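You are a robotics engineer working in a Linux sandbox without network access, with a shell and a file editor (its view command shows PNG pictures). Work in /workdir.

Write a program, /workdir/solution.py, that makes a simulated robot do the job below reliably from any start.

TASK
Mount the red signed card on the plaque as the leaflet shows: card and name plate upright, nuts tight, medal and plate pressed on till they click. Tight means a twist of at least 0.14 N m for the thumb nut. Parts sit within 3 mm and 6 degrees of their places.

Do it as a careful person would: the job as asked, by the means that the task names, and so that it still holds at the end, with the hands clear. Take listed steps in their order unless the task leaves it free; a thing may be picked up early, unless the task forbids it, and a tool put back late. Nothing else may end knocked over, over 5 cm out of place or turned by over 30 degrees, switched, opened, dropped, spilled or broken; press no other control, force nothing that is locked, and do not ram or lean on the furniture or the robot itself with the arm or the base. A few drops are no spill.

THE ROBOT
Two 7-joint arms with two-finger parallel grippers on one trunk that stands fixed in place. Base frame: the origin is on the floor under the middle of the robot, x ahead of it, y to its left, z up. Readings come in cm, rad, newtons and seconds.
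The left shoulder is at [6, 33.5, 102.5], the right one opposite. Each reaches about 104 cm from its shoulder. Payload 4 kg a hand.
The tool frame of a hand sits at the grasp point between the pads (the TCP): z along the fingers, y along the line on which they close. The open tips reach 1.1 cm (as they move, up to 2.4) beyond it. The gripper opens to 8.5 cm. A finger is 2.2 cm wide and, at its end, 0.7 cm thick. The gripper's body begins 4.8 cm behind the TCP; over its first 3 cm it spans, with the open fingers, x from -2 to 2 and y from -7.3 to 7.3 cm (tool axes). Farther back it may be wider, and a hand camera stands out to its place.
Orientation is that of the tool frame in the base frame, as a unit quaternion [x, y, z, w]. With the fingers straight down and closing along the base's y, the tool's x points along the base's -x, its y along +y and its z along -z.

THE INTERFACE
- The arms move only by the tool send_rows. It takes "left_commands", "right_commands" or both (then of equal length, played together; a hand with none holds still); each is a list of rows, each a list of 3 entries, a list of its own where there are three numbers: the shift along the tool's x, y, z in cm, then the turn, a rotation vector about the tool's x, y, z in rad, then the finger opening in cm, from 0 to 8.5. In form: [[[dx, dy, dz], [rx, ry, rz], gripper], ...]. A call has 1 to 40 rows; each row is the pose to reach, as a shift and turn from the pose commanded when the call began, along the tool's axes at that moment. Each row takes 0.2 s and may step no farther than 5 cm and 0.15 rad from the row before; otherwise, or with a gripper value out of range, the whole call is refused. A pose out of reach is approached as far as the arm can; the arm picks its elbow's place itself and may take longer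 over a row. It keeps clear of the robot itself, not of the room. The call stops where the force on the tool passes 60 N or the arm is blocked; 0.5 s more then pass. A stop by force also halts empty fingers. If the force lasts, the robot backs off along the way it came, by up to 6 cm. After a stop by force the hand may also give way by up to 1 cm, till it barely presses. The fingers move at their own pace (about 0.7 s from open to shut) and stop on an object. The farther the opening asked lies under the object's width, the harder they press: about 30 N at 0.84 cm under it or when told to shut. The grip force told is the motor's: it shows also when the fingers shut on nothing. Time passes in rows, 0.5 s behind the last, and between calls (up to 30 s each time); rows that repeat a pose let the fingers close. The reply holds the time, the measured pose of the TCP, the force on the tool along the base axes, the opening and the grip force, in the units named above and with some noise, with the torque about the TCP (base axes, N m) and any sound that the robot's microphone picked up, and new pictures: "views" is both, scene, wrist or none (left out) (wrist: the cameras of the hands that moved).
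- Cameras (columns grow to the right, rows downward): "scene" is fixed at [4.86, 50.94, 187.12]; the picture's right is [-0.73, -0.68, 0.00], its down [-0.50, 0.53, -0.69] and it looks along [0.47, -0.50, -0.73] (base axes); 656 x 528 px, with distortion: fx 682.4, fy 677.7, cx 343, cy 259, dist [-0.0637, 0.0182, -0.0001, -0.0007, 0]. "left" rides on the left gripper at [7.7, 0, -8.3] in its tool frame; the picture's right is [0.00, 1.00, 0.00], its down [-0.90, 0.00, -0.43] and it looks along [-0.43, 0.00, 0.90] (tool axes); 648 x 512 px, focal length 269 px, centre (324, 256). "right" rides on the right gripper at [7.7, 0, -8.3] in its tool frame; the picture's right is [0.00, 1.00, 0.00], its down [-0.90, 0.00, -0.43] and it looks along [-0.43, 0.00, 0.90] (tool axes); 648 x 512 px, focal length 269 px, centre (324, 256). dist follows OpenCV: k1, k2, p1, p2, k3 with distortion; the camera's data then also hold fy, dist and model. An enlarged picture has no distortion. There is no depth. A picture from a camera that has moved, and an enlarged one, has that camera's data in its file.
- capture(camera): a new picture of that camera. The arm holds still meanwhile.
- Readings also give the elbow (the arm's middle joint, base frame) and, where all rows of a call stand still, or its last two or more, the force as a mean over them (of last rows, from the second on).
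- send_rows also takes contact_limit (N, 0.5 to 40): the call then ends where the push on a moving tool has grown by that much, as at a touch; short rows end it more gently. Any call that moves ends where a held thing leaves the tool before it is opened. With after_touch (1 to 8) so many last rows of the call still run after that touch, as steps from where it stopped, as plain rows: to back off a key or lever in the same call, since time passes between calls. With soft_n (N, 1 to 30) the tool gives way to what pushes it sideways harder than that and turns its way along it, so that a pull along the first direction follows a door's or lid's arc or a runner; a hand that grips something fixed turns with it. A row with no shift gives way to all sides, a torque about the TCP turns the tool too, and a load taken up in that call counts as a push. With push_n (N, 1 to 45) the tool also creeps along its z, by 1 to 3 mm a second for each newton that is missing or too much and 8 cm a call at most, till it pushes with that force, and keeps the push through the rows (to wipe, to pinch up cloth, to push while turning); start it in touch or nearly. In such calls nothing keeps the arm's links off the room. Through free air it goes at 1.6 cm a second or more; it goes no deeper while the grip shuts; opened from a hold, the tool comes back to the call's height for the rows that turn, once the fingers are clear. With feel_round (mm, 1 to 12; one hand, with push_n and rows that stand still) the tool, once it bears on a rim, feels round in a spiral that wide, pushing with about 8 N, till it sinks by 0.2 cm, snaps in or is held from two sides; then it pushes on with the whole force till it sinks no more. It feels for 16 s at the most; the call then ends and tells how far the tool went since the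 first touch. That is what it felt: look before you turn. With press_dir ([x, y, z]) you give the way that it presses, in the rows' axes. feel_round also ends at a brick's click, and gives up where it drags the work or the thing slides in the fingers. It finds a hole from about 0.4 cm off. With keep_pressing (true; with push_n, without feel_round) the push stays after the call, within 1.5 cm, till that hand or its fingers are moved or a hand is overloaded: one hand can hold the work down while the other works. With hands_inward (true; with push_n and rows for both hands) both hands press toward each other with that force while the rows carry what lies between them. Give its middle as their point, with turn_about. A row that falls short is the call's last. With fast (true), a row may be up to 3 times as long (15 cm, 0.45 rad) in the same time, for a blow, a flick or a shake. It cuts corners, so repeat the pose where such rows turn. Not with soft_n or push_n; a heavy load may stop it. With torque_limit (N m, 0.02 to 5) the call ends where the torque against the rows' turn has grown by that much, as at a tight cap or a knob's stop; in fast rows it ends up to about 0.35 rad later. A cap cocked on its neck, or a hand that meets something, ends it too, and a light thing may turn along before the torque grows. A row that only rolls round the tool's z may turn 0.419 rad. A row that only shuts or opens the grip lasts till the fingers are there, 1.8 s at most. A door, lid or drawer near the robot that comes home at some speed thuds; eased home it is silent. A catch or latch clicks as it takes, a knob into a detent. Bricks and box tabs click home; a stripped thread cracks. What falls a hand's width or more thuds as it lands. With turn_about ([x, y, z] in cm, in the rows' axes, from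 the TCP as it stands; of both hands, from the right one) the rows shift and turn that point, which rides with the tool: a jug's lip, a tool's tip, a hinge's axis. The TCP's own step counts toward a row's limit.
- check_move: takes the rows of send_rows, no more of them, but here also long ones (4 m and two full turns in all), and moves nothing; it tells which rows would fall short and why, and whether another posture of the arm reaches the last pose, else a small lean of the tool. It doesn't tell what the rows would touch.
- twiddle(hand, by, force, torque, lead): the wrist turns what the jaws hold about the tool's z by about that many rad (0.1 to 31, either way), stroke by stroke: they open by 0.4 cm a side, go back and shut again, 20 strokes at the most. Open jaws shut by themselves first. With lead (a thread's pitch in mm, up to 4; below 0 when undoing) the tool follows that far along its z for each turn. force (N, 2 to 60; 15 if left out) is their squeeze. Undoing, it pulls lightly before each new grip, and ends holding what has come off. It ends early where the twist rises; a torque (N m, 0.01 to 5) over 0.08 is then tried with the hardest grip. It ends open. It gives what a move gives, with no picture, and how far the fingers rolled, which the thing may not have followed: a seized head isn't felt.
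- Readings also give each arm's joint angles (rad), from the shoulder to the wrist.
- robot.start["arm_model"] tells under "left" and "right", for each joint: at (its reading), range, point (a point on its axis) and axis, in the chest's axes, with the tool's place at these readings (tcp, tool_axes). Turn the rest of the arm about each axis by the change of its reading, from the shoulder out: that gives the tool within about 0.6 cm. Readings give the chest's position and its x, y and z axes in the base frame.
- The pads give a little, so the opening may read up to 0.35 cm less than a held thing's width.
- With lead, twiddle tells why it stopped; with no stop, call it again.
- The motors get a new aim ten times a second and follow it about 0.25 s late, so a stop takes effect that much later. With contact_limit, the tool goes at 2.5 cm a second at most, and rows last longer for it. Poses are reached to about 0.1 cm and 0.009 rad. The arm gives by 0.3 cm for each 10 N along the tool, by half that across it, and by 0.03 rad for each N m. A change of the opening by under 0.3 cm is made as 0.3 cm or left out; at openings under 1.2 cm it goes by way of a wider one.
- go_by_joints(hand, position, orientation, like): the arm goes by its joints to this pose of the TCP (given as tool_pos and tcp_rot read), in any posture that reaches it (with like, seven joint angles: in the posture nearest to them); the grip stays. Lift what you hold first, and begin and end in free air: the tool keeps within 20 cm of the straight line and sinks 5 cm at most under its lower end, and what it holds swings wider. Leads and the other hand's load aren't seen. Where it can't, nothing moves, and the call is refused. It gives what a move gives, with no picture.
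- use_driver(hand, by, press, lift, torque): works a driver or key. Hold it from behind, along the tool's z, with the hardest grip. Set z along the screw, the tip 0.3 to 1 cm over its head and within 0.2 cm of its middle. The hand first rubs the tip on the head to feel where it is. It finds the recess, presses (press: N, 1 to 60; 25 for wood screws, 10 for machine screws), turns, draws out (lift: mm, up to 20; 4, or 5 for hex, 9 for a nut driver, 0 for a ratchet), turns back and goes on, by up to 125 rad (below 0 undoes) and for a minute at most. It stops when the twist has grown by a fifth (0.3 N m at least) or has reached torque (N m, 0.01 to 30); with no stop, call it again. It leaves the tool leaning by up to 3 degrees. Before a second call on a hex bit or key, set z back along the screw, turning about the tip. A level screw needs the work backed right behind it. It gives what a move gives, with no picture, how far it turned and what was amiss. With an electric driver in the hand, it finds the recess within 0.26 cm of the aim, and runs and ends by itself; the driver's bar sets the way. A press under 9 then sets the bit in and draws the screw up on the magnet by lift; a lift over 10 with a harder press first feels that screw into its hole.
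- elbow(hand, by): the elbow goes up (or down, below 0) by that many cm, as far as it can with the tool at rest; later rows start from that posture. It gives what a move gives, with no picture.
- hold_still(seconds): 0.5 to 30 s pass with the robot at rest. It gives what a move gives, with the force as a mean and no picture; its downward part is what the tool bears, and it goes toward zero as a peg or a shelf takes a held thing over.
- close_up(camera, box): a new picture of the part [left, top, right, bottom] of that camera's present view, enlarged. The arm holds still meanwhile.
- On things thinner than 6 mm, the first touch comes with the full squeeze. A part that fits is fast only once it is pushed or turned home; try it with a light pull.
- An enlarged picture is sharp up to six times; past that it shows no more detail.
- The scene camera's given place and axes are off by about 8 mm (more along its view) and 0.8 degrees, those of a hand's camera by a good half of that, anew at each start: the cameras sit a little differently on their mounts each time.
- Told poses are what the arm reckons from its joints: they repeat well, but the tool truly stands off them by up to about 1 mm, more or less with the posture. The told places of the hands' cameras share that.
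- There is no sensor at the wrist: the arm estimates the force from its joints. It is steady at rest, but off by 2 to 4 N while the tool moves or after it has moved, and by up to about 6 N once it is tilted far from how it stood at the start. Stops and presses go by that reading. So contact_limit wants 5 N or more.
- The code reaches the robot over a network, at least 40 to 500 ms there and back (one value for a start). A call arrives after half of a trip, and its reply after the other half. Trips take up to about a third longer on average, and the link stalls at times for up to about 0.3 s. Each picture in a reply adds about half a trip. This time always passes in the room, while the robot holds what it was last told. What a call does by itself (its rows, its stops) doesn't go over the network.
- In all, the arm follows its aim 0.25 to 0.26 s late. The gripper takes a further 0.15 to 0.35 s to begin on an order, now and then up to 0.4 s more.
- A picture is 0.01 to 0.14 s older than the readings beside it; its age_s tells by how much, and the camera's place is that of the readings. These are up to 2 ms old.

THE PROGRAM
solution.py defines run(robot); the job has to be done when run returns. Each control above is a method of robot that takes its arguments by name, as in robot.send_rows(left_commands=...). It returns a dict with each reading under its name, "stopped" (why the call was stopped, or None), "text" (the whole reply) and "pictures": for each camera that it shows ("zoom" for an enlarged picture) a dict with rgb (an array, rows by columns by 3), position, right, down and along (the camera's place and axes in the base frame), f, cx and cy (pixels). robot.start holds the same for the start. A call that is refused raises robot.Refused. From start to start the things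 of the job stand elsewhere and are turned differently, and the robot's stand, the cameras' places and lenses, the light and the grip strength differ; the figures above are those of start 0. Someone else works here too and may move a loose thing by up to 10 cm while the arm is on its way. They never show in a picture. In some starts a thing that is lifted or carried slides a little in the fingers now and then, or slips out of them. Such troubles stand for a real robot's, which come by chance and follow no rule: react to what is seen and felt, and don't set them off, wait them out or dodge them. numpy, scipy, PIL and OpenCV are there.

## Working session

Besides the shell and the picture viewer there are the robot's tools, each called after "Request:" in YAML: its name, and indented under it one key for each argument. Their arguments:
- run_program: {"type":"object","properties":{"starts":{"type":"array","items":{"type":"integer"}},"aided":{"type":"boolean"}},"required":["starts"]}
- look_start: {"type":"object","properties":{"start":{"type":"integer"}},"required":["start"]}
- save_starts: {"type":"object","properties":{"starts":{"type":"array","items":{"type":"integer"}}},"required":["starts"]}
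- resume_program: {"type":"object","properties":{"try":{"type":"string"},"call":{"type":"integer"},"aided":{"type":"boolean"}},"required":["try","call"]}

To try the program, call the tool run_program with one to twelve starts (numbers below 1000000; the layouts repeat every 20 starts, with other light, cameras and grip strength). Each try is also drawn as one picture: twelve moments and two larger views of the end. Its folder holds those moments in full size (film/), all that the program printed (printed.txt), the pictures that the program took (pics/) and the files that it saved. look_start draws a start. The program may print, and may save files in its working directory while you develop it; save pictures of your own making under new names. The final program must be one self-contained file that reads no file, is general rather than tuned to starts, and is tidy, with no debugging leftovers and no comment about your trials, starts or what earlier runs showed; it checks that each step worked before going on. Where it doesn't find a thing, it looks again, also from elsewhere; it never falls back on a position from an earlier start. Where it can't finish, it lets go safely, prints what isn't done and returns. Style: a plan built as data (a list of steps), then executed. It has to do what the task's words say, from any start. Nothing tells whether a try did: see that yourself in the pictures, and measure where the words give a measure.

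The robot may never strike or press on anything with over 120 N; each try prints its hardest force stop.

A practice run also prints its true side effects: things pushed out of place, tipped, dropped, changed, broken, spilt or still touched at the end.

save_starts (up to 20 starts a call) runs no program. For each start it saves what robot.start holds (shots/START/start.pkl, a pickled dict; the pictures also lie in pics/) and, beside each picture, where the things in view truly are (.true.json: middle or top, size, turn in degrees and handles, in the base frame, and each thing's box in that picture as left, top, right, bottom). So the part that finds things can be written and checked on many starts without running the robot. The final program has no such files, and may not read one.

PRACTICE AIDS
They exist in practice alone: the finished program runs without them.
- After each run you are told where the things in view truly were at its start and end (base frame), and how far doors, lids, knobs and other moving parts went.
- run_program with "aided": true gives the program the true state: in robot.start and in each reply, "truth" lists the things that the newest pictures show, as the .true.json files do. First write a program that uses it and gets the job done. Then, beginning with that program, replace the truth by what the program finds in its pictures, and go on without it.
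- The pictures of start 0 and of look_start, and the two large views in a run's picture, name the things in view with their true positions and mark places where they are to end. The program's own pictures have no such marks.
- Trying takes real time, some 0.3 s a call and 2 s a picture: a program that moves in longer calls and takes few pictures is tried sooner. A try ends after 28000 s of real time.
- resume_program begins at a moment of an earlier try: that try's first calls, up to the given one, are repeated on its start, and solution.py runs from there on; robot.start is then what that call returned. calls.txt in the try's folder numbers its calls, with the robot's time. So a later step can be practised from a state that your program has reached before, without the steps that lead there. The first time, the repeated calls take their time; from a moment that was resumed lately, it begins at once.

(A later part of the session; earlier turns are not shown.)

```bash
cd /workdir; wc -l src/*.py; cat src/95_job.py
```

```text
   116 src/10_base.py
   295 src/20_arm.py
   145 src/30_shapes.py
   110 src/35_kinds.py
    90 src/40_fit.py
   189 src/50_find.py
   239 src/60_bench.py
   230 src/70_eyes.py
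   249 src/80_grasps.py
   188 src/90_hands.py
   199 src/95_job.py
  2050 total
# ---------------------------------------------------------------------------------------------
# The job
# ---------------------------------------------------------------------------------------------

class Job:
    """The actions that the steps of the plan are made of."""

    def __init__(self, robot):
        self.bench = Bench()
        self.motion = Motion(robot, self.bench)
        self.eyes = Eyes(self.bench, self.motion)
        self.planner = Planner(self.bench, self.motion.arms)
        self.hands = Hands(self.bench, self.motion, self.eyes, self.planner)

    def get_ready(self):
        self.motion.get_ready()

    def calibrate(self):
        self.eyes.find_table()
        self.eyes.find_fixture(leaflet)
        for arm in self.motion.arms:
            self.eyes.calibrate(arm)

    def survey(self):
        """Find everything on the table."""
        board = self.bench.plaque
        self.bench.things = [board, *self.bench.all(leaflet)]
        self.eyes.locate(board)
        self.bench.table = board.pose[2, 3] - plaque.height
        self.eyes.overview = []
        for kind in (leaflet, frame_rest, card_rest):
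            self.eyes.find_fixture(kind)
        for kind in (card, other_card, medal, plate, cover, bed, nut, nut, nut, nut):
            self.eyes.search(kind)
        self.bench.keep_off_walls(self.motion.arms[1].shoulder)

    def place_of(self, seat):
        """The seat's pose in the base frame; the card's goes halfway with the bed's play on the studs."""
        place = self.bench.plaque.pose @ seat.pose
        if seat.kind is card:
            return shift(*(self.bench.all(bed)[0].pose - place)[:2, 3] / 2) @ place
        return place

    def misfit(self, thing, seat):
        """How far a part is from its seat: sideways, upward at its highest corner, and by its turn."""
        error = inverse(self.place_of(seat)) @ thing.pose
        period = 2 * np.pi / thing.kind.alike
        error = error @ turn(z=-period * round(heading(error) / period))
        angle = np.arccos(np.clip(error[2, 2], -1, 1)) if thing.kind is nut else np.linalg.norm(rotvec(error))
        return np.linalg.norm(error[:2, 3]), apply(error, thing.kind.shape.hull)[:, 2].max(), angle

    def is_begun(self, thing, seat):
        """Whether a part already stands in its seat; one that is to be screwed or pressed need not be home."""
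        aside, rise, angle = self.misfit(thing, seat)
        highest = {nut: seat.entry + 0.15, medal: seat.entry - 0.1, plate: seat.entry - 0.1}.get(seat.kind, seat.proud)
        return aside < 0.25 and angle < 0.1 and rise < highest

    def part_for(self, seat):
        """The loose part to use for a seat: one that has strayed, else the one that lies best."""
        def effort(thing):
            if thing.seen_by is None or np.linalg.norm(thing.middle - self.bench.plaque.middle) < PLAQUE.radius:
                return -1.0 / (1.0 + self.misfit(thing, seat)[0])
            return min(self.planner.onto_seat(thing, thing.pose, self.place_of(seat))[0], 99.0 - thing.pose[2, 2])

        loose = [thing for thing in self.bench.all(seat.kind) if thing.seat is None]
        return min(loose, key=effort) if len(loose) > 1 else loose[0]

    def bring(self, seat):
        """Get a part into its seat; gives the part, and the arm if that still holds it."""
        thing, board = self.part_for(seat), self.bench.plaque
        for _ in range(10):
            if thing.seen_by is None:
                self.eyes.locate(thing)
            if board.seen_by is None:
                self.eyes.locate_plaque(self.motion.nearest(board.middle))
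            if self.is_begun(thing, seat):
                return thing, None
            way = self.planner.next_transfer(thing, self.place_of(seat))
            dbg('plan', thing.kind.name, way.arm.name, 'final' if way.final else 'relay' if way.width else 'drag', 'w', way.width, 'held', way.held, 'pick', thing.pose @ inverse(way.held), 'place', way.goal @ inverse(way.held))  #DBG
            if way.final and board.seen_by is not way.arm:
                self.eyes.locate_plaque(way.arm)
            elif thing.seen_by is not way.arm:
                self.eyes.locate(thing, way.arm)
            elif way.final:
                self.hands.pick(thing, way)
                self.hands.insert(way.arm, seat, inverse(board.pose) @ way.goal)
                return thing, way.arm
            elif way.width:
                self.hands.pick(thing, way)
                self.hands.lay_down(way.arm, way.goal)
            else:
                self.hands.drag(thing, way)
        raise Setback(f"the {seat.kind.name} could not be brought to its place")

    def accept(self, thing, seat, arm=None, proud=None):
        """Look whether a part sits home; from then on it counts as one with the plaque."""
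        board, kind = self.bench.plaque, seat.kind
        thing.seen_by = None
        self.eyes.locate_plaque(arm or board.seen_by)
        poses = [shift(z=rise) @ self.place_of(seat) @ turn(z=twist)
                 for rise in (0.0, 0.4) for twist in ((0.0, 0.17, 0.34) if kind is nut else (0.0,))]
        for close in (False, True):
            views = self.eyes.close_views(board.seen_by, kind, poses[0][:3, 3]) if close else board.views
            found = best_fits(kind.shape, poses, views, (0.3, 0.2, *FINE), 1, LEVEL if kind is medal else FREE)[0]
            if found.score > 1.1 * kind.sure:
                break
        thing.pose = found.pose
        aside, rise, angle = self.misfit(thing, seat)
        dbg('accept', kind.name, 'score', found.score, 'aside', aside, 'rise', rise, 'deg', np.degrees(angle), (inverse(self.place_of(seat)) @ thing.pose)[:3, 3])  #DBG
        dpic('accept ' + kind.name, views, (kind.name, found.pose), ('plaque', board.pose))  #DBG
        if found.score < 0.7 * kind.sure or aside > 0.25 or not -0.3 < rise < (proud or seat.proud) or angle > 0.12:
            raise Setback(f"the {kind.name} does not sit home")
        local = inverse(board.pose) @ found.pose
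        thing.seat = shift(*local[:2, 3], seat.pose[2, 3]) @ turn(z=heading(local))
        self.bench.move_plaque(board.pose)

    def lay_on(self, seat):
        thing, arm = self.bring(seat)
        if arm:
            self.hands.let_go(arm)
        self.accept(thing, seat, arm)

    def screw_on(self, seat):
        thing, arm = self.bring(seat)
        if arm is None:
            way = self.planner.next_transfer(thing, self.place_of(seat))
            arm, way.arm.held = way.arm, way.held
            self.hands.reach_round(thing, way)
        self.hands.screw_down(arm, thing)
        self.accept(thing, seat, arm)

    def press_on(self, seat):
        """Put a part in and press it home; if no click is heard, it has to be seen to lie flush."""
        def clicks():
            return sum(arm.clicks for arm in self.motion.arms)

        before = clicks()
        thing, arm = self.bring(seat)
        if arm:
            self.hands.let_go(arm)
        self.hands.press_home(thing)
        self.accept(thing, seat, arm, None if clicks() > before else 0.15)

    def clear_hands(self):
        for arm in self.motion.arms:
            self.motion.park(arm)


@dataclass
class Step:
    """One step of the plan; it is given up after so many tries or so many seconds."""
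    title: str
    action: object
    arguments: tuple = ()
    tries: int = 12
    patience: float = 900.0


PLAN = [
    Step("bring the hands in front", Job.get_ready, tries=2),
    Step("calibrate the hands' cameras", Job.calibrate, tries=2),
    Step("find the parts", Job.survey, tries=2),
    Step("set the card bed on the studs", Job.lay_on, (Seat(bed, shift(FRAME_X, 0, 1.2), 2.5),)),
    Step("lay the red card upright in the bed", Job.lay_on, (Seat(card, shift(FRAME_X, 0, 1.1), 0.4, 0.28),)),
    Step("set the cover on the studs", Job.lay_on, (Seat(cover, shift(FRAME_X, 0, 1.8), 1.3),)),
    *[Step(f"screw thumb nut {number} down tight", Job.screw_on, (Seat(nut, shift(*STUDS[index], 3.2), 0.7),))
      for number, index in enumerate((0, 3, 1, 2), 1)],
    Step("press the medal on", Job.press_on, (Seat(medal, shift(*MEDAL_HOLE, 0.8), 0.7),)),
    Step("press the name plate on, upright", Job.press_on, (Seat(plate, shift(*PLATE_SLOT, 0.8), 0.7),)),
    Step("take the hands away", Job.clear_hands, tries=4),
]


def carry_out(job, step):
    """Try a step until it has worked; tell whether it did."""
    checkpoint(job, step)  #DBG
    job.planner.forget_failures()
    deadline = job.motion.clock + step.patience
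    for _ in range(step.tries):
        try:
            job.hands.free_hands()
            step.action(job, *step.arguments)
            return True
        except Setback as setback:
            dbg('SETBACK', setback)  #DBG
            print(f"{step.title}: {setback}")
        if job.motion.clock > deadline:
            break
    return False


def run(robot):
    job = Job(robot)
    undone = list(PLAN)
    while undone and carry_out(job, undone[0]):
        undone.pop(0)
    if len(undone) > 1 and carry_out(job, undone[-1]):
        undone.pop()
    print("Not done: " + "; ".join(step.title for step in undone) if undone else "The card is mounted.")
```

```bash
cd /workdir; cat src/90_hands.py; cat build.py
```

```text
# ---------------------------------------------------------------------------------------------
# Handling
# ---------------------------------------------------------------------------------------------

HOVER = 1.3                      # how far over its counterpart a part waits while the hand takes aim
TOUCH = 10.0                     # push at which a lowered thing has landed
DRAG = 7.0                       # push under which a thing follows the fingertips
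PRESS = 36.0                     # push that sends the medal or the plate home
THREAD_LEAD, TIGHT = 1.0, 0.22   # mm a turn, N m


@dataclass
class Seat:
    """Where a part belongs on the plaque.

    entry: how far above that it first meets its counterpart
    proud: how far above that a corner may seem to stand when the part is home
    """
    kind: Kind
    pose: np.ndarray
    entry: float
    proud: float = 0.4


class Hands:
    """Takes things up, lays them down, and fits them."""

    def __init__(self, bench, motion, eyes, planner):
        self.bench, self.motion, self.eyes, self.planner = bench, motion, eyes, planner

    def disturb(self, thing):
        """Note that a thing is about to move, so that it is measured afresh."""
        thing.seen_by, self.eyes.overview = None, []

    def reach_round(self, thing, way):
        """Bring the open fingers to either side of a thing."""
        arm, tool = way.arm, thing.pose @ inverse(way.held)
        above = arm.within_reach(tool @ shift(z=-APPROACH), 0.2)
        self.motion.go(arm, above, self.planner.opening_round(thing, tool, way.width))
        thing.pose = self.eyes.confirm(arm, thing)
        tool = thing.pose @ inverse(way.held)
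        self.disturb(thing)
        arm.move(tool @ shift(z=-1.8))
        arm.move(tool, step=0.25, contact_limit=TOUCH)
        if apart(arm.measured, tool)[0] > 0.2:
            dbg('blocked', (inverse(tool) @ arm.measured)[:3, 3], arm.force)  #DBG
            arm.move(above)
            raise arm.fail(f"the fingers did not get round the {thing.kind.name}", tool)

    def pick(self, thing, way):
        arm = way.arm
        self.reach_round(thing, way)
        arm.fingers(max(0.0, way.width - thing.kind.squeeze))
        miss = (inverse(arm.measured) @ thing.pose - way.held)[:3, 3]
        arm.holding, arm.held, arm.width = thing, shift(miss[0], 0, miss[2]) @ way.held, way.width
        dbg('grip', thing.kind.name, arm.name, arm.measured, 'open', arm.opening, 'N', arm.squeeze, 'miss', miss, 'F', arm.force)  #DBG
        if not arm.grips() or abs(arm.opening - way.width) > min(0.3, 0.8 * way.width):
            tool = arm.pose
            self.let_go(arm)
            raise arm.fail(f"the fingers did not close properly on the {thing.kind.name}", tool)
        arm.move(arm.within_reach(shift(z=1.6) @ arm.pose, 0.2), step=0.6)
        self.eyes.check_hold(arm)

    def let_go(self, arm):
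        """Open the fingers and draw them back along themselves."""
        thing, arm.holding = arm.holding, None
        thing.pose = arm.pose @ arm.held
        arm.fingers(self.planner.opening_round(thing, arm.pose, max(arm.opening, arm.width)))
        self.draw_back(arm)

    def draw_back(self, arm):
        arm.move(arm.within_reach(arm.pose @ shift(z=-APPROACH), 0.1), step=1.5)

    def set_down(self, arm, sink):
        """Lower what is held by so much or until it lands, and let go of it."""
        arm.move(shift(z=-sink - 0.03) @ arm.pose, step=0.2, contact_limit=TOUCH)
        dbg('laid', arm.pose @ arm.held, 'tool', arm.pose, 'F', arm.force)  #DBG
        self.let_go(arm)

    def lay_down(self, arm, goal):
        self.motion.go(arm, shift(z=1.6) @ goal @ inverse(arm.held))
        self.eyes.check_hold(arm)
        hull = arm.holding.kind.shape.hull
        self.set_down(arm, apply(arm.pose @ arm.held, hull)[:, 2].min() - apply(goal, hull)[:, 2].min())

    def put_aside(self, arm):
        """Lay what is held on a rest or, with no way to one, right where the hand is."""
        thing = arm.holding
        arm.move(arm.within_reach(shift(z=1.5) @ arm.pose, 0.2), step=1.0)
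        thing.pose = arm.pose @ arm.held
        hold = Transfer(arm, arm.held, arm.width)
        for way, _ in islice(self.planner.lay_downs(thing, [(0.0, hold)]), 3):
            try:
                return self.lay_down(arm, way.goal)
            except Setback:
                if not (arm.holding and arm.grips()):
                    raise
        thing.pose = arm.pose @ arm.held
        return self.set_down(arm, thing.pose[2, 3] - self.bench.resting(thing, thing.pose)[2, 3])

    def free_hands(self):
        """After a setback: lay down what is still held, and note where something was lost."""
        for arm in self.motion.arms:
            if arm.holding and arm.grips():
                self.put_aside(arm)
            elif arm.holding:
                thing, arm.holding = arm.holding, None
                thing.pose, self.bench.plaque.seen_by = self.bench.resting(thing, arm.pose @ arm.held), None
                self.draw_back(arm)

    def drag(self, thing, way):
        """Set the shut fingertips on a thing and slide it along."""
        arm, tool = way.arm, thing.pose @ inverse(way.held)
        self.motion.go(arm, arm.within_reach(shift(z=1.6) @ tool, 0.2), 0.0)
        self.disturb(thing)
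        arm.failures.append(tool)
        arm.move(shift(z=-0.6 - 3.0 * np.sin(tilt(thing.pose)) * thing.kind.is_broad) @ tool, step=0.12, contact_limit=DRAG)
        dbg('drag from', (arm.measured - tool)[:3, 3], 'F', arm.force)  #DBG
        arm.move(shift(*(way.goal - thing.pose)[:2, 3]) @ arm.pose, step=0.41, push_n=DRAG)
        dbg('drag to', (arm.measured - tool)[:3, 3], 'F', arm.force)  #DBG
        thing.pose, self.bench.plaque.seen_by = way.goal, None
        self.draw_back(arm)

    def insert(self, arm, seat, goal):
        """Lower the held part into its place, which `goal` gives in the plaque's frame."""
        board, kind = self.bench.plaque, seat.kind

        def tool_at(rise):
            return board.pose @ shift(z=rise) @ goal @ inverse(arm.held)

        def has_entered(share):
            """Whether the part has gone in by a share of its way; a nut need only stand on its stud."""
            rise = arm.position[2] - tool_at(0)[2, 3]
            dbg('insert', kind.name, 'rise', rise, 'off', (arm.measured - tool_at(rise))[:2, 3], 'F', arm.force, 'N', arm.squeeze)  #DBG
            arm.expect_load()
            return rise < (seat.entry + 0.15 if kind is nut else seat.entry * (1 - share))

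        self.motion.go(arm, arm.within_reach(tool_at(seat.entry + HOVER), 0.5))
        for _ in range(3):
            if not self.eyes.check_hold(arm):
                raise arm.fail(f"the {kind.name} cannot be made out in the fingers")
            arm.holding.pose = arm.pose @ arm.held
            self.bench.move_plaque(self.eyes.confirm(arm, board, LEVEL, self.bench.parts()))
            if self.bench.room(tool_at(0.3), arm.opening, (arm.holding,)) < 0:
                raise Setback(f"the {kind.name} has slid too far in the fingers")
            if kind is nut and (lean(arm.held) > 0.07 or abs(arm.held[0, 3]) > 0.16):
                raise Setback("the thumb nut sits askew in the fingers")
            arm.move(tool_at(seat.entry + 0.4), step=1.5)
            arm.rest()
            arm.follow(arm.line(tool_at(seat.entry + 0.4), tool_at(-0.12), 0.12), contact_limit=TOUCH)
            if has_entered(0.5):
                return
            arm.send([arm.pose] * 2, arm.grip, push_n=TOUCH, feel_round=3, press_dir=(-UP @ arm.pose[:3, :3]).tolist())
            if has_entered(0.25):
                return
            arm.move(tool_at(seat.entry + HOVER), step=1.0)
        raise arm.fail(f"the {kind.name} does not go into its place")

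    def screw_down(self, arm, thing):
        """Turn the nut between the fingers down its stud until it is tight."""
        arm.holding = None
        try:
            for _ in range(4):
                reply = arm.call("twiddle", hand=arm.name, by=31.0, lead=THREAD_LEAD, torque=TIGHT)
                thing.pose = arm.measured @ arm.held
                dbg('twiddle', thing.pose, 'open', arm.opening, 'F', arm.force, reply['fingers rolled'])  #DBG
                if reply["stopped"]:
                    break
        finally:
            arm.grip = arm.opening
            self.draw_back(arm)
        if "torque asked" not in (reply["stopped"] or ""):
            raise arm.fail("the thumb nut did not come tight")

    def press_home(self, thing):
        """Push a part straight down with the shut fingertips."""
        _, way = self.planner.pressing(thing, thing.pose, thing.pose[:3, 3])
        if way is None:
            raise Setback(f"no hand can press on the {thing.kind.name}")
        arm, tool = way.arm, thing.pose @ inverse(way.held)
        self.motion.go(arm, shift(z=1.0) @ tool, 0.0)
        self.disturb(thing)
        arm.move(shift(z=-2.0) @ tool, step=0.1, contact_limit=PRESS)
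        dbg('press', arm.name, 'sank', tool[2, 3] - arm.position[2], 'F', arm.force, arm.clicks)  #DBG
        self.draw_back(arm)
        arm.rest()


#!/usr/bin/env python3
"""build.py [final | dev/driver.py ...]: concatenates src/*.py into core.py (always with #DBG lines) and solution.py.
'final' strips the lines marked #DBG; otherwise dev/log.py and the drivers are appended."""
import sys,glob
s=''.join(open(f).read() for f in sorted(glob.glob('/workdir/src/*.py'))).rstrip()+'\n'
open('/workdir/core.py','w').write(s+'\ndef dbg(*a,**k): pass\ndef dpic(*a,**k): pass\ndef checkpoint(*a): pass\n')
if sys.argv[1:]==['final']: s=''.join(l for l in s.splitlines(True) if '#DBG' not in l)
else:
    for d in ['/workdir/dev/log.py']+sys.argv[1:]: s+='\n\n'+open(d).read()
open('/workdir/solution.py','w').write(s)
```

```bash
cd /workdir; cat src/10_base.py src/20_arm.py
```

```text
"""Mount the red signed card on the walnut plaque, in the order of the leaflet.

Lengths are in cm, angles in rad, forces in N. Poses are 4x4 matrices in the base frame. A part's
own frame has its origin in the middle of its top face, x along its reading direction and z out of
that face.
"""
import heapq
from dataclasses import dataclass, field, replace
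from functools import lru_cache
from itertools import islice, product

import cv2
import numpy as np
from scipy.linalg import block_diag, null_space
from scipy.ndimage import gaussian_filter1d
from scipy.optimize import least_squares, linprog
from scipy.spatial.transform import Rotation

UP = np.array([0.0, 0.0, 1.0])


class Setback(Exception):
    """An attempt went wrong in a way that looking and trying again may mend."""


# ---------------------------------------------------------------------------------------------
# Poses
# ---------------------------------------------------------------------------------------------

def shift(x=0.0, y=0.0, z=0.0):
    pose = np.eye(4)
    pose[:3, 3] = x, y, z
    return pose


def turn(x=0.0, y=0.0, z=0.0):
    pose = np.eye(4)
    pose[:3, :3] = cv2.Rodrigues(np.array([x, y, z], float))[0]
    return pose


def inverse(pose):
    undone = np.eye(4)
    undone[:3, :3], undone[:3, 3] = pose[:3, :3].T, -pose[:3, 3] @ pose[:3, :3]
    return undone


def apply(pose, points):
    return np.asarray(points, float) @ pose[:3, :3].T + pose[:3, 3]


def placed(pose, position):
    """The pose with its orientation kept and another position."""
    moved = pose.copy()
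    moved[:3, 3] = position
    return moved


def rotvec(pose):
    return Rotation.from_matrix(pose[:3, :3]).as_rotvec()


def nudge(change):
    """Pose made of a shift (the first three numbers) and a turn (the last three)."""
    return shift(*change[:3]) @ turn(*change[3:6])


def between(start, end, share):
    step = inverse(start) @ end
    return start @ nudge(share * np.r_[step[:3, 3], rotvec(step)])


def apart(one, other):
    """The distance and the angle between two poses."""
    step = inverse(one) @ other
    return np.linalg.norm(step[:3, 3]), np.linalg.norm(rotvec(step))


def heading(pose):
    return np.arctan2(pose[1, 0], pose[0, 0])


def tilt(pose):
    """Angle between the pose's z axis and the vertical, either way up."""
    return np.arccos(min(1.0, abs(pose[2, 2])))


def unit(vectors):
    vectors = np.asarray(vectors, float)
    return vectors / np.maximum(np.linalg.norm(vectors, axis=-1, keepdims=True), 1e-9)


def wrap(angle):
    return (angle + np.pi) % (2 * np.pi) - np.pi


def swing(source, target):
    """The shortest turn that takes one direction to another."""
    axis = np.cross(source, target)
    return turn(*unit(axis) * np.arctan2(np.linalg.norm(axis), np.dot(source, target)))


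def off_line(start, through, point):
    """How far a point lies off the line through two others."""
    return np.linalg.norm(np.cross(unit(through - start), point - start))


def pointing_down(position, camera_side):
    """Tool pose with the fingers straight down and the camera towards the given heading."""
    return shift(*position) @ turn(z=camera_side) @ turn(x=np.pi)


def corners(xs, ys, zs):
    return np.array(list(product(xs, ys, zs)), float)


# ---------------------------------------------------------------------------------------------
# The hand's shape, its camera and the arm
# ---------------------------------------------------------------------------------------------

MAX_OPENING = 8.5
WRIST_ROLL_LIMIT = 2.85
WAITING_PLACE = (21.0, 0.0, 17.0)    # of a hand, from its shoulder


def tip_reach(opening):
    """How far the fingertips stand beyond the TCP; they swing on a parallel linkage."""
    return np.sqrt(5.715 ** 2 - (opening / 2 - 0.58) ** 2) - 3.28


def hand_blocks(opening):
    """Fingers, links, palm, body and camera: each block by two rectangles (xs, ys, z), tool frame."""
    gap, tip = opening / 2, tip_reach(opening)
    finger = [(((-1.1, 1.1), (gap, gap + 0.75), tip), ((-1.1, 1.1), (gap, gap + 1.35), tip - 1.6)),
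              (((-1.1, 1.1), (gap, gap + 1.35), tip - 1.6), ((-1.1, 1.1), (gap, gap + 1.35), tip - 3.9)),
              (((-1.9, 1.9), (gap + 0.1, gap + 3.3), tip - 3.9), ((-2, 2), (gap + 0.1, gap + 3.3), tip - 5.4)),
              (((-2, 2), (gap + 0.1, gap + 3.3), tip - 5.4), ((-2, 2), (0.7, 7.3), -7.8))]
    mirrored = [[(xs, (-ys[0], -ys[1]), z) for xs, ys, z in block] for block in finger]
    boxes = [((-3.6, 3.6), (-3.6, 3.6), -6.3, -7.8), ((-4, 4), (-4, 4), -7.8, -28),
             ((6, 10.2), (-1.6, 1.6), -8.2, -12.5), ((0, 8.3), (-4.7, 4.7), -13.5, -17.5),
             ((-6, 0), (-2, 2), -8.5, -13.5)]
    return finger + mirrored + [((xs, ys, front), (xs, ys, back)) for xs, ys, front, back in boxes]


@lru_cache(maxsize=64)
def hand_points(opening):
    """Points all over the hand, and the room each should keep: more the farther from the tips."""
    points = []
    for block in hand_blocks(opening):
        grids = [corners(np.linspace(*xs, 4), np.linspace(*ys, 3), (z,)) for xs, ys, z in block]
        points += [*np.linspace(*grids, 4)]
    points = np.vstack(points)
    return points, np.minimum(0.06 + 0.06 * (tip_reach(opening) - points[:, 2]), 1.0)


class View:
    """One picture of a hand's camera, with the pose of the tool when it was taken."""

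    def __init__(self, picture, tool, mount, opening):
        self.rgb = np.ascontiguousarray(picture["rgb"])
        self.focal = picture["f"]
        self.middle = np.array([picture["cx"], picture["cy"]])
        self.size = np.array(self.rgb.shape[1::-1])
        self.tool, self.camera, self.opening = tool, tool @ mount, opening
        self.eye = self.camera[:3, 3]
        self.open_to_view = np.ones(self.rgb.shape[:2], np.uint8)
        for block in hand_blocks(opening)[:9]:
            hull = np.vstack([corners(xs, ys, (z,)) for xs, ys, z in block])
            outline = np.clip(self.project(apply(tool, hull)), -2e4, 2e4).astype(np.int32)
            cv2.fillConvexPoly(self.open_to_view, cv2.convexHull(outline), 0)

    @lru_cache(maxsize=6)
    def smooth(self):
        return cv2.GaussianBlur(self.rgb.astype(np.float32), (0, 0), 0.7)

    def project(self, points):
        local = (np.asarray(points, float) - self.eye) @ self.camera[:3, :3]
        return self.focal * local[..., :2] / np.maximum(local[..., 2:], 0.1) + self.middle

    def rays(self, pixels):
        flat = (np.asarray(pixels, float) - self.middle) / self.focal
        local = np.concatenate([flat, np.ones(flat.shape[:-1] + (1,))], -1)
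        return unit(local @ self.camera[:3, :3].T)

    def holds(self, pixels):
        return np.all((pixels >= 1) & (pixels < self.size - 2), -1)

    def shows(self, pixels):
        """Which pixels lie in the picture and are not covered by the hand."""
        index = np.clip(pixels, 0, self.size - 1).astype(int)
        return self.holds(pixels) & (self.open_to_view[index[..., 1], index[..., 0]] > 0)

    def flatten(self, plane, shape, scale):
        """The picture as laid on a plane, and where it is valid.

        Columns run along the plane's x and rows along its y, `scale` pixels to the cm; the
        plane's origin is in the middle.
        """
        steps = plane[:3, :2] / scale
        origin = plane[:3, 3] - steps @ (np.array(shape) - 1) / 2 - self.eye
        lens = np.array([[self.focal, 0, self.middle[0]], [0, self.focal, self.middle[1]], [0, 0, 1]])
        warp = lens @ self.camera[:3, :3].T @ np.c_[steps, origin]
        shrink = self.focal / np.linalg.norm(plane[:3, 3] - self.eye) / scale
        source = cv2.GaussianBlur(self.rgb, (0, 0), 0.4 * shrink) if shrink > 1.5 else self.rgb
        flags = cv2.WARP_INVERSE_MAP | cv2.INTER_LINEAR
        image = cv2.warpPerspective(source, warp, shape, flags=flags, borderMode=cv2.BORDER_REPLICATE)
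        valid = cv2.warpPerspective(self.open_to_view, warp, shape, flags=cv2.WARP_INVERSE_MAP)
        columns, rows = np.meshgrid(np.arange(shape[0]), np.arange(shape[1]))
        ahead = warp[2, 0] * columns + warp[2, 1] * rows + warp[2, 2] > 0
        return image, (valid > 0) & ahead


def on_plane(plane, shape, scale, pixels):
    """Base-frame points of pixels in a picture made by View.flatten."""
    flat = (np.asarray(pixels, float) - (np.array(shape) - 1) / 2) / scale
    return plane[:3, 3] + flat @ plane[:3, :2].T


class Arm:
    """One arm: its readings, its reach, its moves and its camera.

    measured: the tool's pose as last read; every move lands a little off at random
    pose: the pose last commanded, kept true by the readings at rest; `doubt` is its variance
        in units of one reading's
    holding, held, width: the thing between its fingers, its pose in the tool frame and its width there
    clicks: how many clicks have been heard during its moves
    failures: tool poses at which something went wrong
    """

    def __init__(self, robot, name):
        self.robot, self.name = robot, name
        self.pose, self.doubt, self.moved = np.eye(4), 1.0, False
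        self.read(robot.start)
        self.grip = MAX_OPENING
        self.holding, self.held, self.width = None, None, 0.0
        self.clicks, self.failures = 0, []
        model = robot.start["arm_model"][name]
        chest = np.eye(4)
        chest[:3, :3] = np.transpose(robot.start["chest axes"])
        chest[:3, 3] = robot.start["chest position"]
        self.shoulder, elbow, wrist, tcp = apply(chest, [*model["point"][1:6:2], model["tcp"]])
        self.upper, self.fore, self.hand = np.linalg.norm(
            np.diff([self.shoulder, elbow, wrist, tcp], axis=0), axis=1)
        self.side = np.sign(self.shoulder[1])
        self.lens = robot.start["pictures"][name]
        camera = placed(np.eye(4), self.lens["position"])
        camera[:3, :3] = Rotation.from_matrix(
            np.c_[self.lens["right"], self.lens["down"], self.lens["along"]]).as_matrix()
        self.mount = inverse(self.measured) @ camera

    def fail(self, reason, pose=None):
        """A setback whose tool pose (if not given, the present one) is noted, so that the next try differs."""
        self.failures.append(self.pose if pose is None else pose)
        return Setback(reason)

    def read(self, reply, crept=False):
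        self.measured = shift(*reply[f"{self.name}_tool_pos"])
        self.measured[:3, :3] = Rotation.from_quat(reply[f"{self.name}_tcp_rot"]).as_matrix()
        distance, angle = apart(self.pose, self.measured)
        if crept or reply.get("stopped") or distance > 0.3 or angle > 0.02:
            self.pose, self.doubt = self.measured, 4.0
        self.joints = np.array(reply[f"{self.name}_joint angles"])
        self.opening = reply[f"{self.name}_opening"]
        self.squeeze = reply[f"{self.name}_grasp_force"]
        self.force = np.array(reply[f"{self.name}_wrist_force"])
        self.elbow = np.array(reply[f"{self.name}_elbow"])
        self.clock = reply["clock"]
        return reply

    @property
    def position(self):
        return self.measured[:3, 3]

    @property
    def roll(self):
        """Clockwise turn of the wrist from the middle of its range."""
        return self.side * self.joints[6]

    @property
    def is_wound(self):
        """Whether the first and third joints have turned far against each other, as they may with the upper arm upright."""
        return abs(self.joints[2]) > 1.0

    def links(self, pose):
        """With the elbow up: the vectors from the shoulder to the elbow and to the wrist."""
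        span = pose[:3, 3] - self.hand * pose[:3, 2] - self.shoulder
        length = np.linalg.norm(span)
        along = span / length
        run = min(self.upper, (length ** 2 + self.upper ** 2 - self.fore ** 2) / (2 * length))
        return along * run + unit(UP - along * along[2]) * np.sqrt(self.upper ** 2 - run ** 2), span

    def posture(self, pose):
        """With the elbow up: reach to spare (cm), the wrist's bend and the wrist's roll."""
        elbow, span = self.links(pose)
        length = np.linalg.norm(span)
        spare = min(self.upper + self.fore - length, length - 26.0)
        forearm = pose[:3, :3].T @ unit(span - elbow)
        return spare, np.arccos(np.clip(forearm[2], -1, 1)), -np.arctan2(forearm[1], forearm[0])

    def is_hemmed_in(self, pose):
        """Whether the wrist would come too near the chest or the other arm where that waits."""
        x, y, _ = pose[:3, 3] - self.hand * pose[:3, 2] - self.shoulder * [1, -1, 1]
        return x < 11.0 or np.hypot(max(0.0, x - WAITING_PLACE[0]), y) < 20.0

    def within_reach(self, pose, margin=3.5):
        """The pose drawn towards the shoulder as far as the arm's length demands."""
        inward = unit((self.shoulder - pose[:3, 3]) * [1, 1, 0])
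        for _ in range(80):
            if np.linalg.norm(self.links(pose)[1]) < self.upper + self.fore - margin:
                break
            pose = shift(*0.5 * inward) @ pose
        return pose

    def rolled_to(self, pose, roll):
        """The pose turned about its own z so that the wrist has the given roll."""
        return pose @ turn(z=roll - self.posture(pose)[2])

    def line(self, start, goal, step=4.5):
        """Poses along a straight line, turning the way round that the wrist's range allows."""
        first, last = self.posture(start)[2], self.posture(goal)[2]
        if np.allclose(start, self.pose):
            first = self.roll + wrap(first - self.roll)
        lean = rotvec(swing(start[:3, 2], goal[:3, 2]))
        span = goal[:3, 3] - start[:3, 3]

        def at(share):
            pose = placed(turn(*lean * share) @ start, start[:3, 3] + span * share)
            return self.rolled_to(pose, first + (last - first) * share)

        count = int(np.ceil(max(np.linalg.norm(span) / step, np.hypot(np.linalg.norm(lean), last - first) / 0.12, 1)))
        return [at(index / count) for index in range(1, count + 1)]

    def call(self, control, goal=None, **arguments):
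        """Use one of the robot's controls, which commands the tool to `goal` if that is known."""
        try:
            reply = getattr(self.robot, control)(**arguments)
        except self.robot.Refused as refusal:
            raise Setback(f"the {self.name} arm refused: {refusal}") from refusal
        if goal is not None:
            self.pose, self.moved = goal, True
        self.clicks += any(line.startswith("heard") and ("snap" in line or "click" in line)
                           for line in reply["text"].splitlines())
        return self.read(reply, "push_n" in arguments)

    def send(self, path, opening, **options):
        """Send base-frame poses as the rows of one call; tell whether they ran without a stop."""
        rows = [[step[:3, 3].tolist(), rotvec(step).tolist(), float(opening)] for step in inverse(self.pose) @ path]
        self.grip = opening
        return not self.call("send_rows", path[-1], **{f"{self.name}_commands": rows}, **options)["stopped"]

    def follow(self, path, opening=None, **options):
        """Go through base-frame poses in steps that a row can take; tell whether that ran without a stop."""
        for _ in range(12):
            rows = []
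            for start, end in zip([self.pose, *path], path):
                count = int(np.ceil(max(*np.divide(apart(start, end), (4.6, 0.135)), 1)))
                rows += [between(start, end, index / count) for index in range(1, count + 1)]
            if not self.send(rows[:20], self.grip if opening is None else opening, **options):
                break
            if not (path := rows[20:]):
                return True
        return False

    def move(self, goal, opening=None, step=4.5, **options):
        return self.follow(self.line(self.pose, goal, step), opening, **options)

    def unwind(self, goal):
        """Go to an upright pose in free air by the joints, ending with the elbow up."""
        elbow, span = self.links(goal)
        _, bend, roll = self.posture(goal)
        like = [-self.side * np.arctan2(span[1], span[0]),
                np.arctan2(elbow @ unit(span * [1, 1, 0]), elbow[2]), 0.0,
                np.arccos(unit(elbow) @ unit(span - elbow)), 0.0, bend, self.side * roll]
        self.call("go_by_joints", goal, hand=self.name, position=goal[:3, 3].tolist(), like=np.array(like).tolist(),
                  orientation=Rotation.from_matrix(goal[:3, :3]).as_quat().tolist())

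    def raise_elbow(self):
        sag = self.shoulder[2] + self.links(self.pose)[0][2] - self.elbow[2]
        if sag > 4.0:
            self.call("elbow", hand=self.name, by=float(sag))

    def fingers(self, opening):
        self.send([self.pose], opening)

    def grips(self):
        return self.squeeze > 5.0

    def expect_load(self):
        if self.holding and not self.grips():
            raise Setback(f"the {self.holding.kind.name} has slipped out of the fingers")

    def rest(self):
        """Let the arm come to rest in free air, and weigh its reading into the commanded pose."""
        self.call("hold_still", seconds=0.5)
        if self.moved:
            gain = (self.doubt + 0.15) / (self.doubt + 1.15)
            self.pose, self.doubt, self.moved = between(self.pose, self.measured, gain), gain, False

    def look(self, points):
        """Come to rest and take an enlarged picture that just holds the given points."""
        self.rest()
        whole = View(self.lens, self.measured, self.mount, self.opening)
        pixels = np.clip(whole.project(points), 0, whole.size)
        low, high = pixels.min(0), pixels.max(0)
        size = whole.size * np.clip(((high - low) / whole.size).max(), 1 / 6, 1)
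        low = np.clip((low + high - size) / 2, 0, whole.size - size)
        box = [int(value) for value in (*low, *(low + size))]
        picture = self.robot.close_up(camera=self.name, box=box)["pictures"]["zoom"]
        return View(picture, self.measured, self.mount, self.opening)
```

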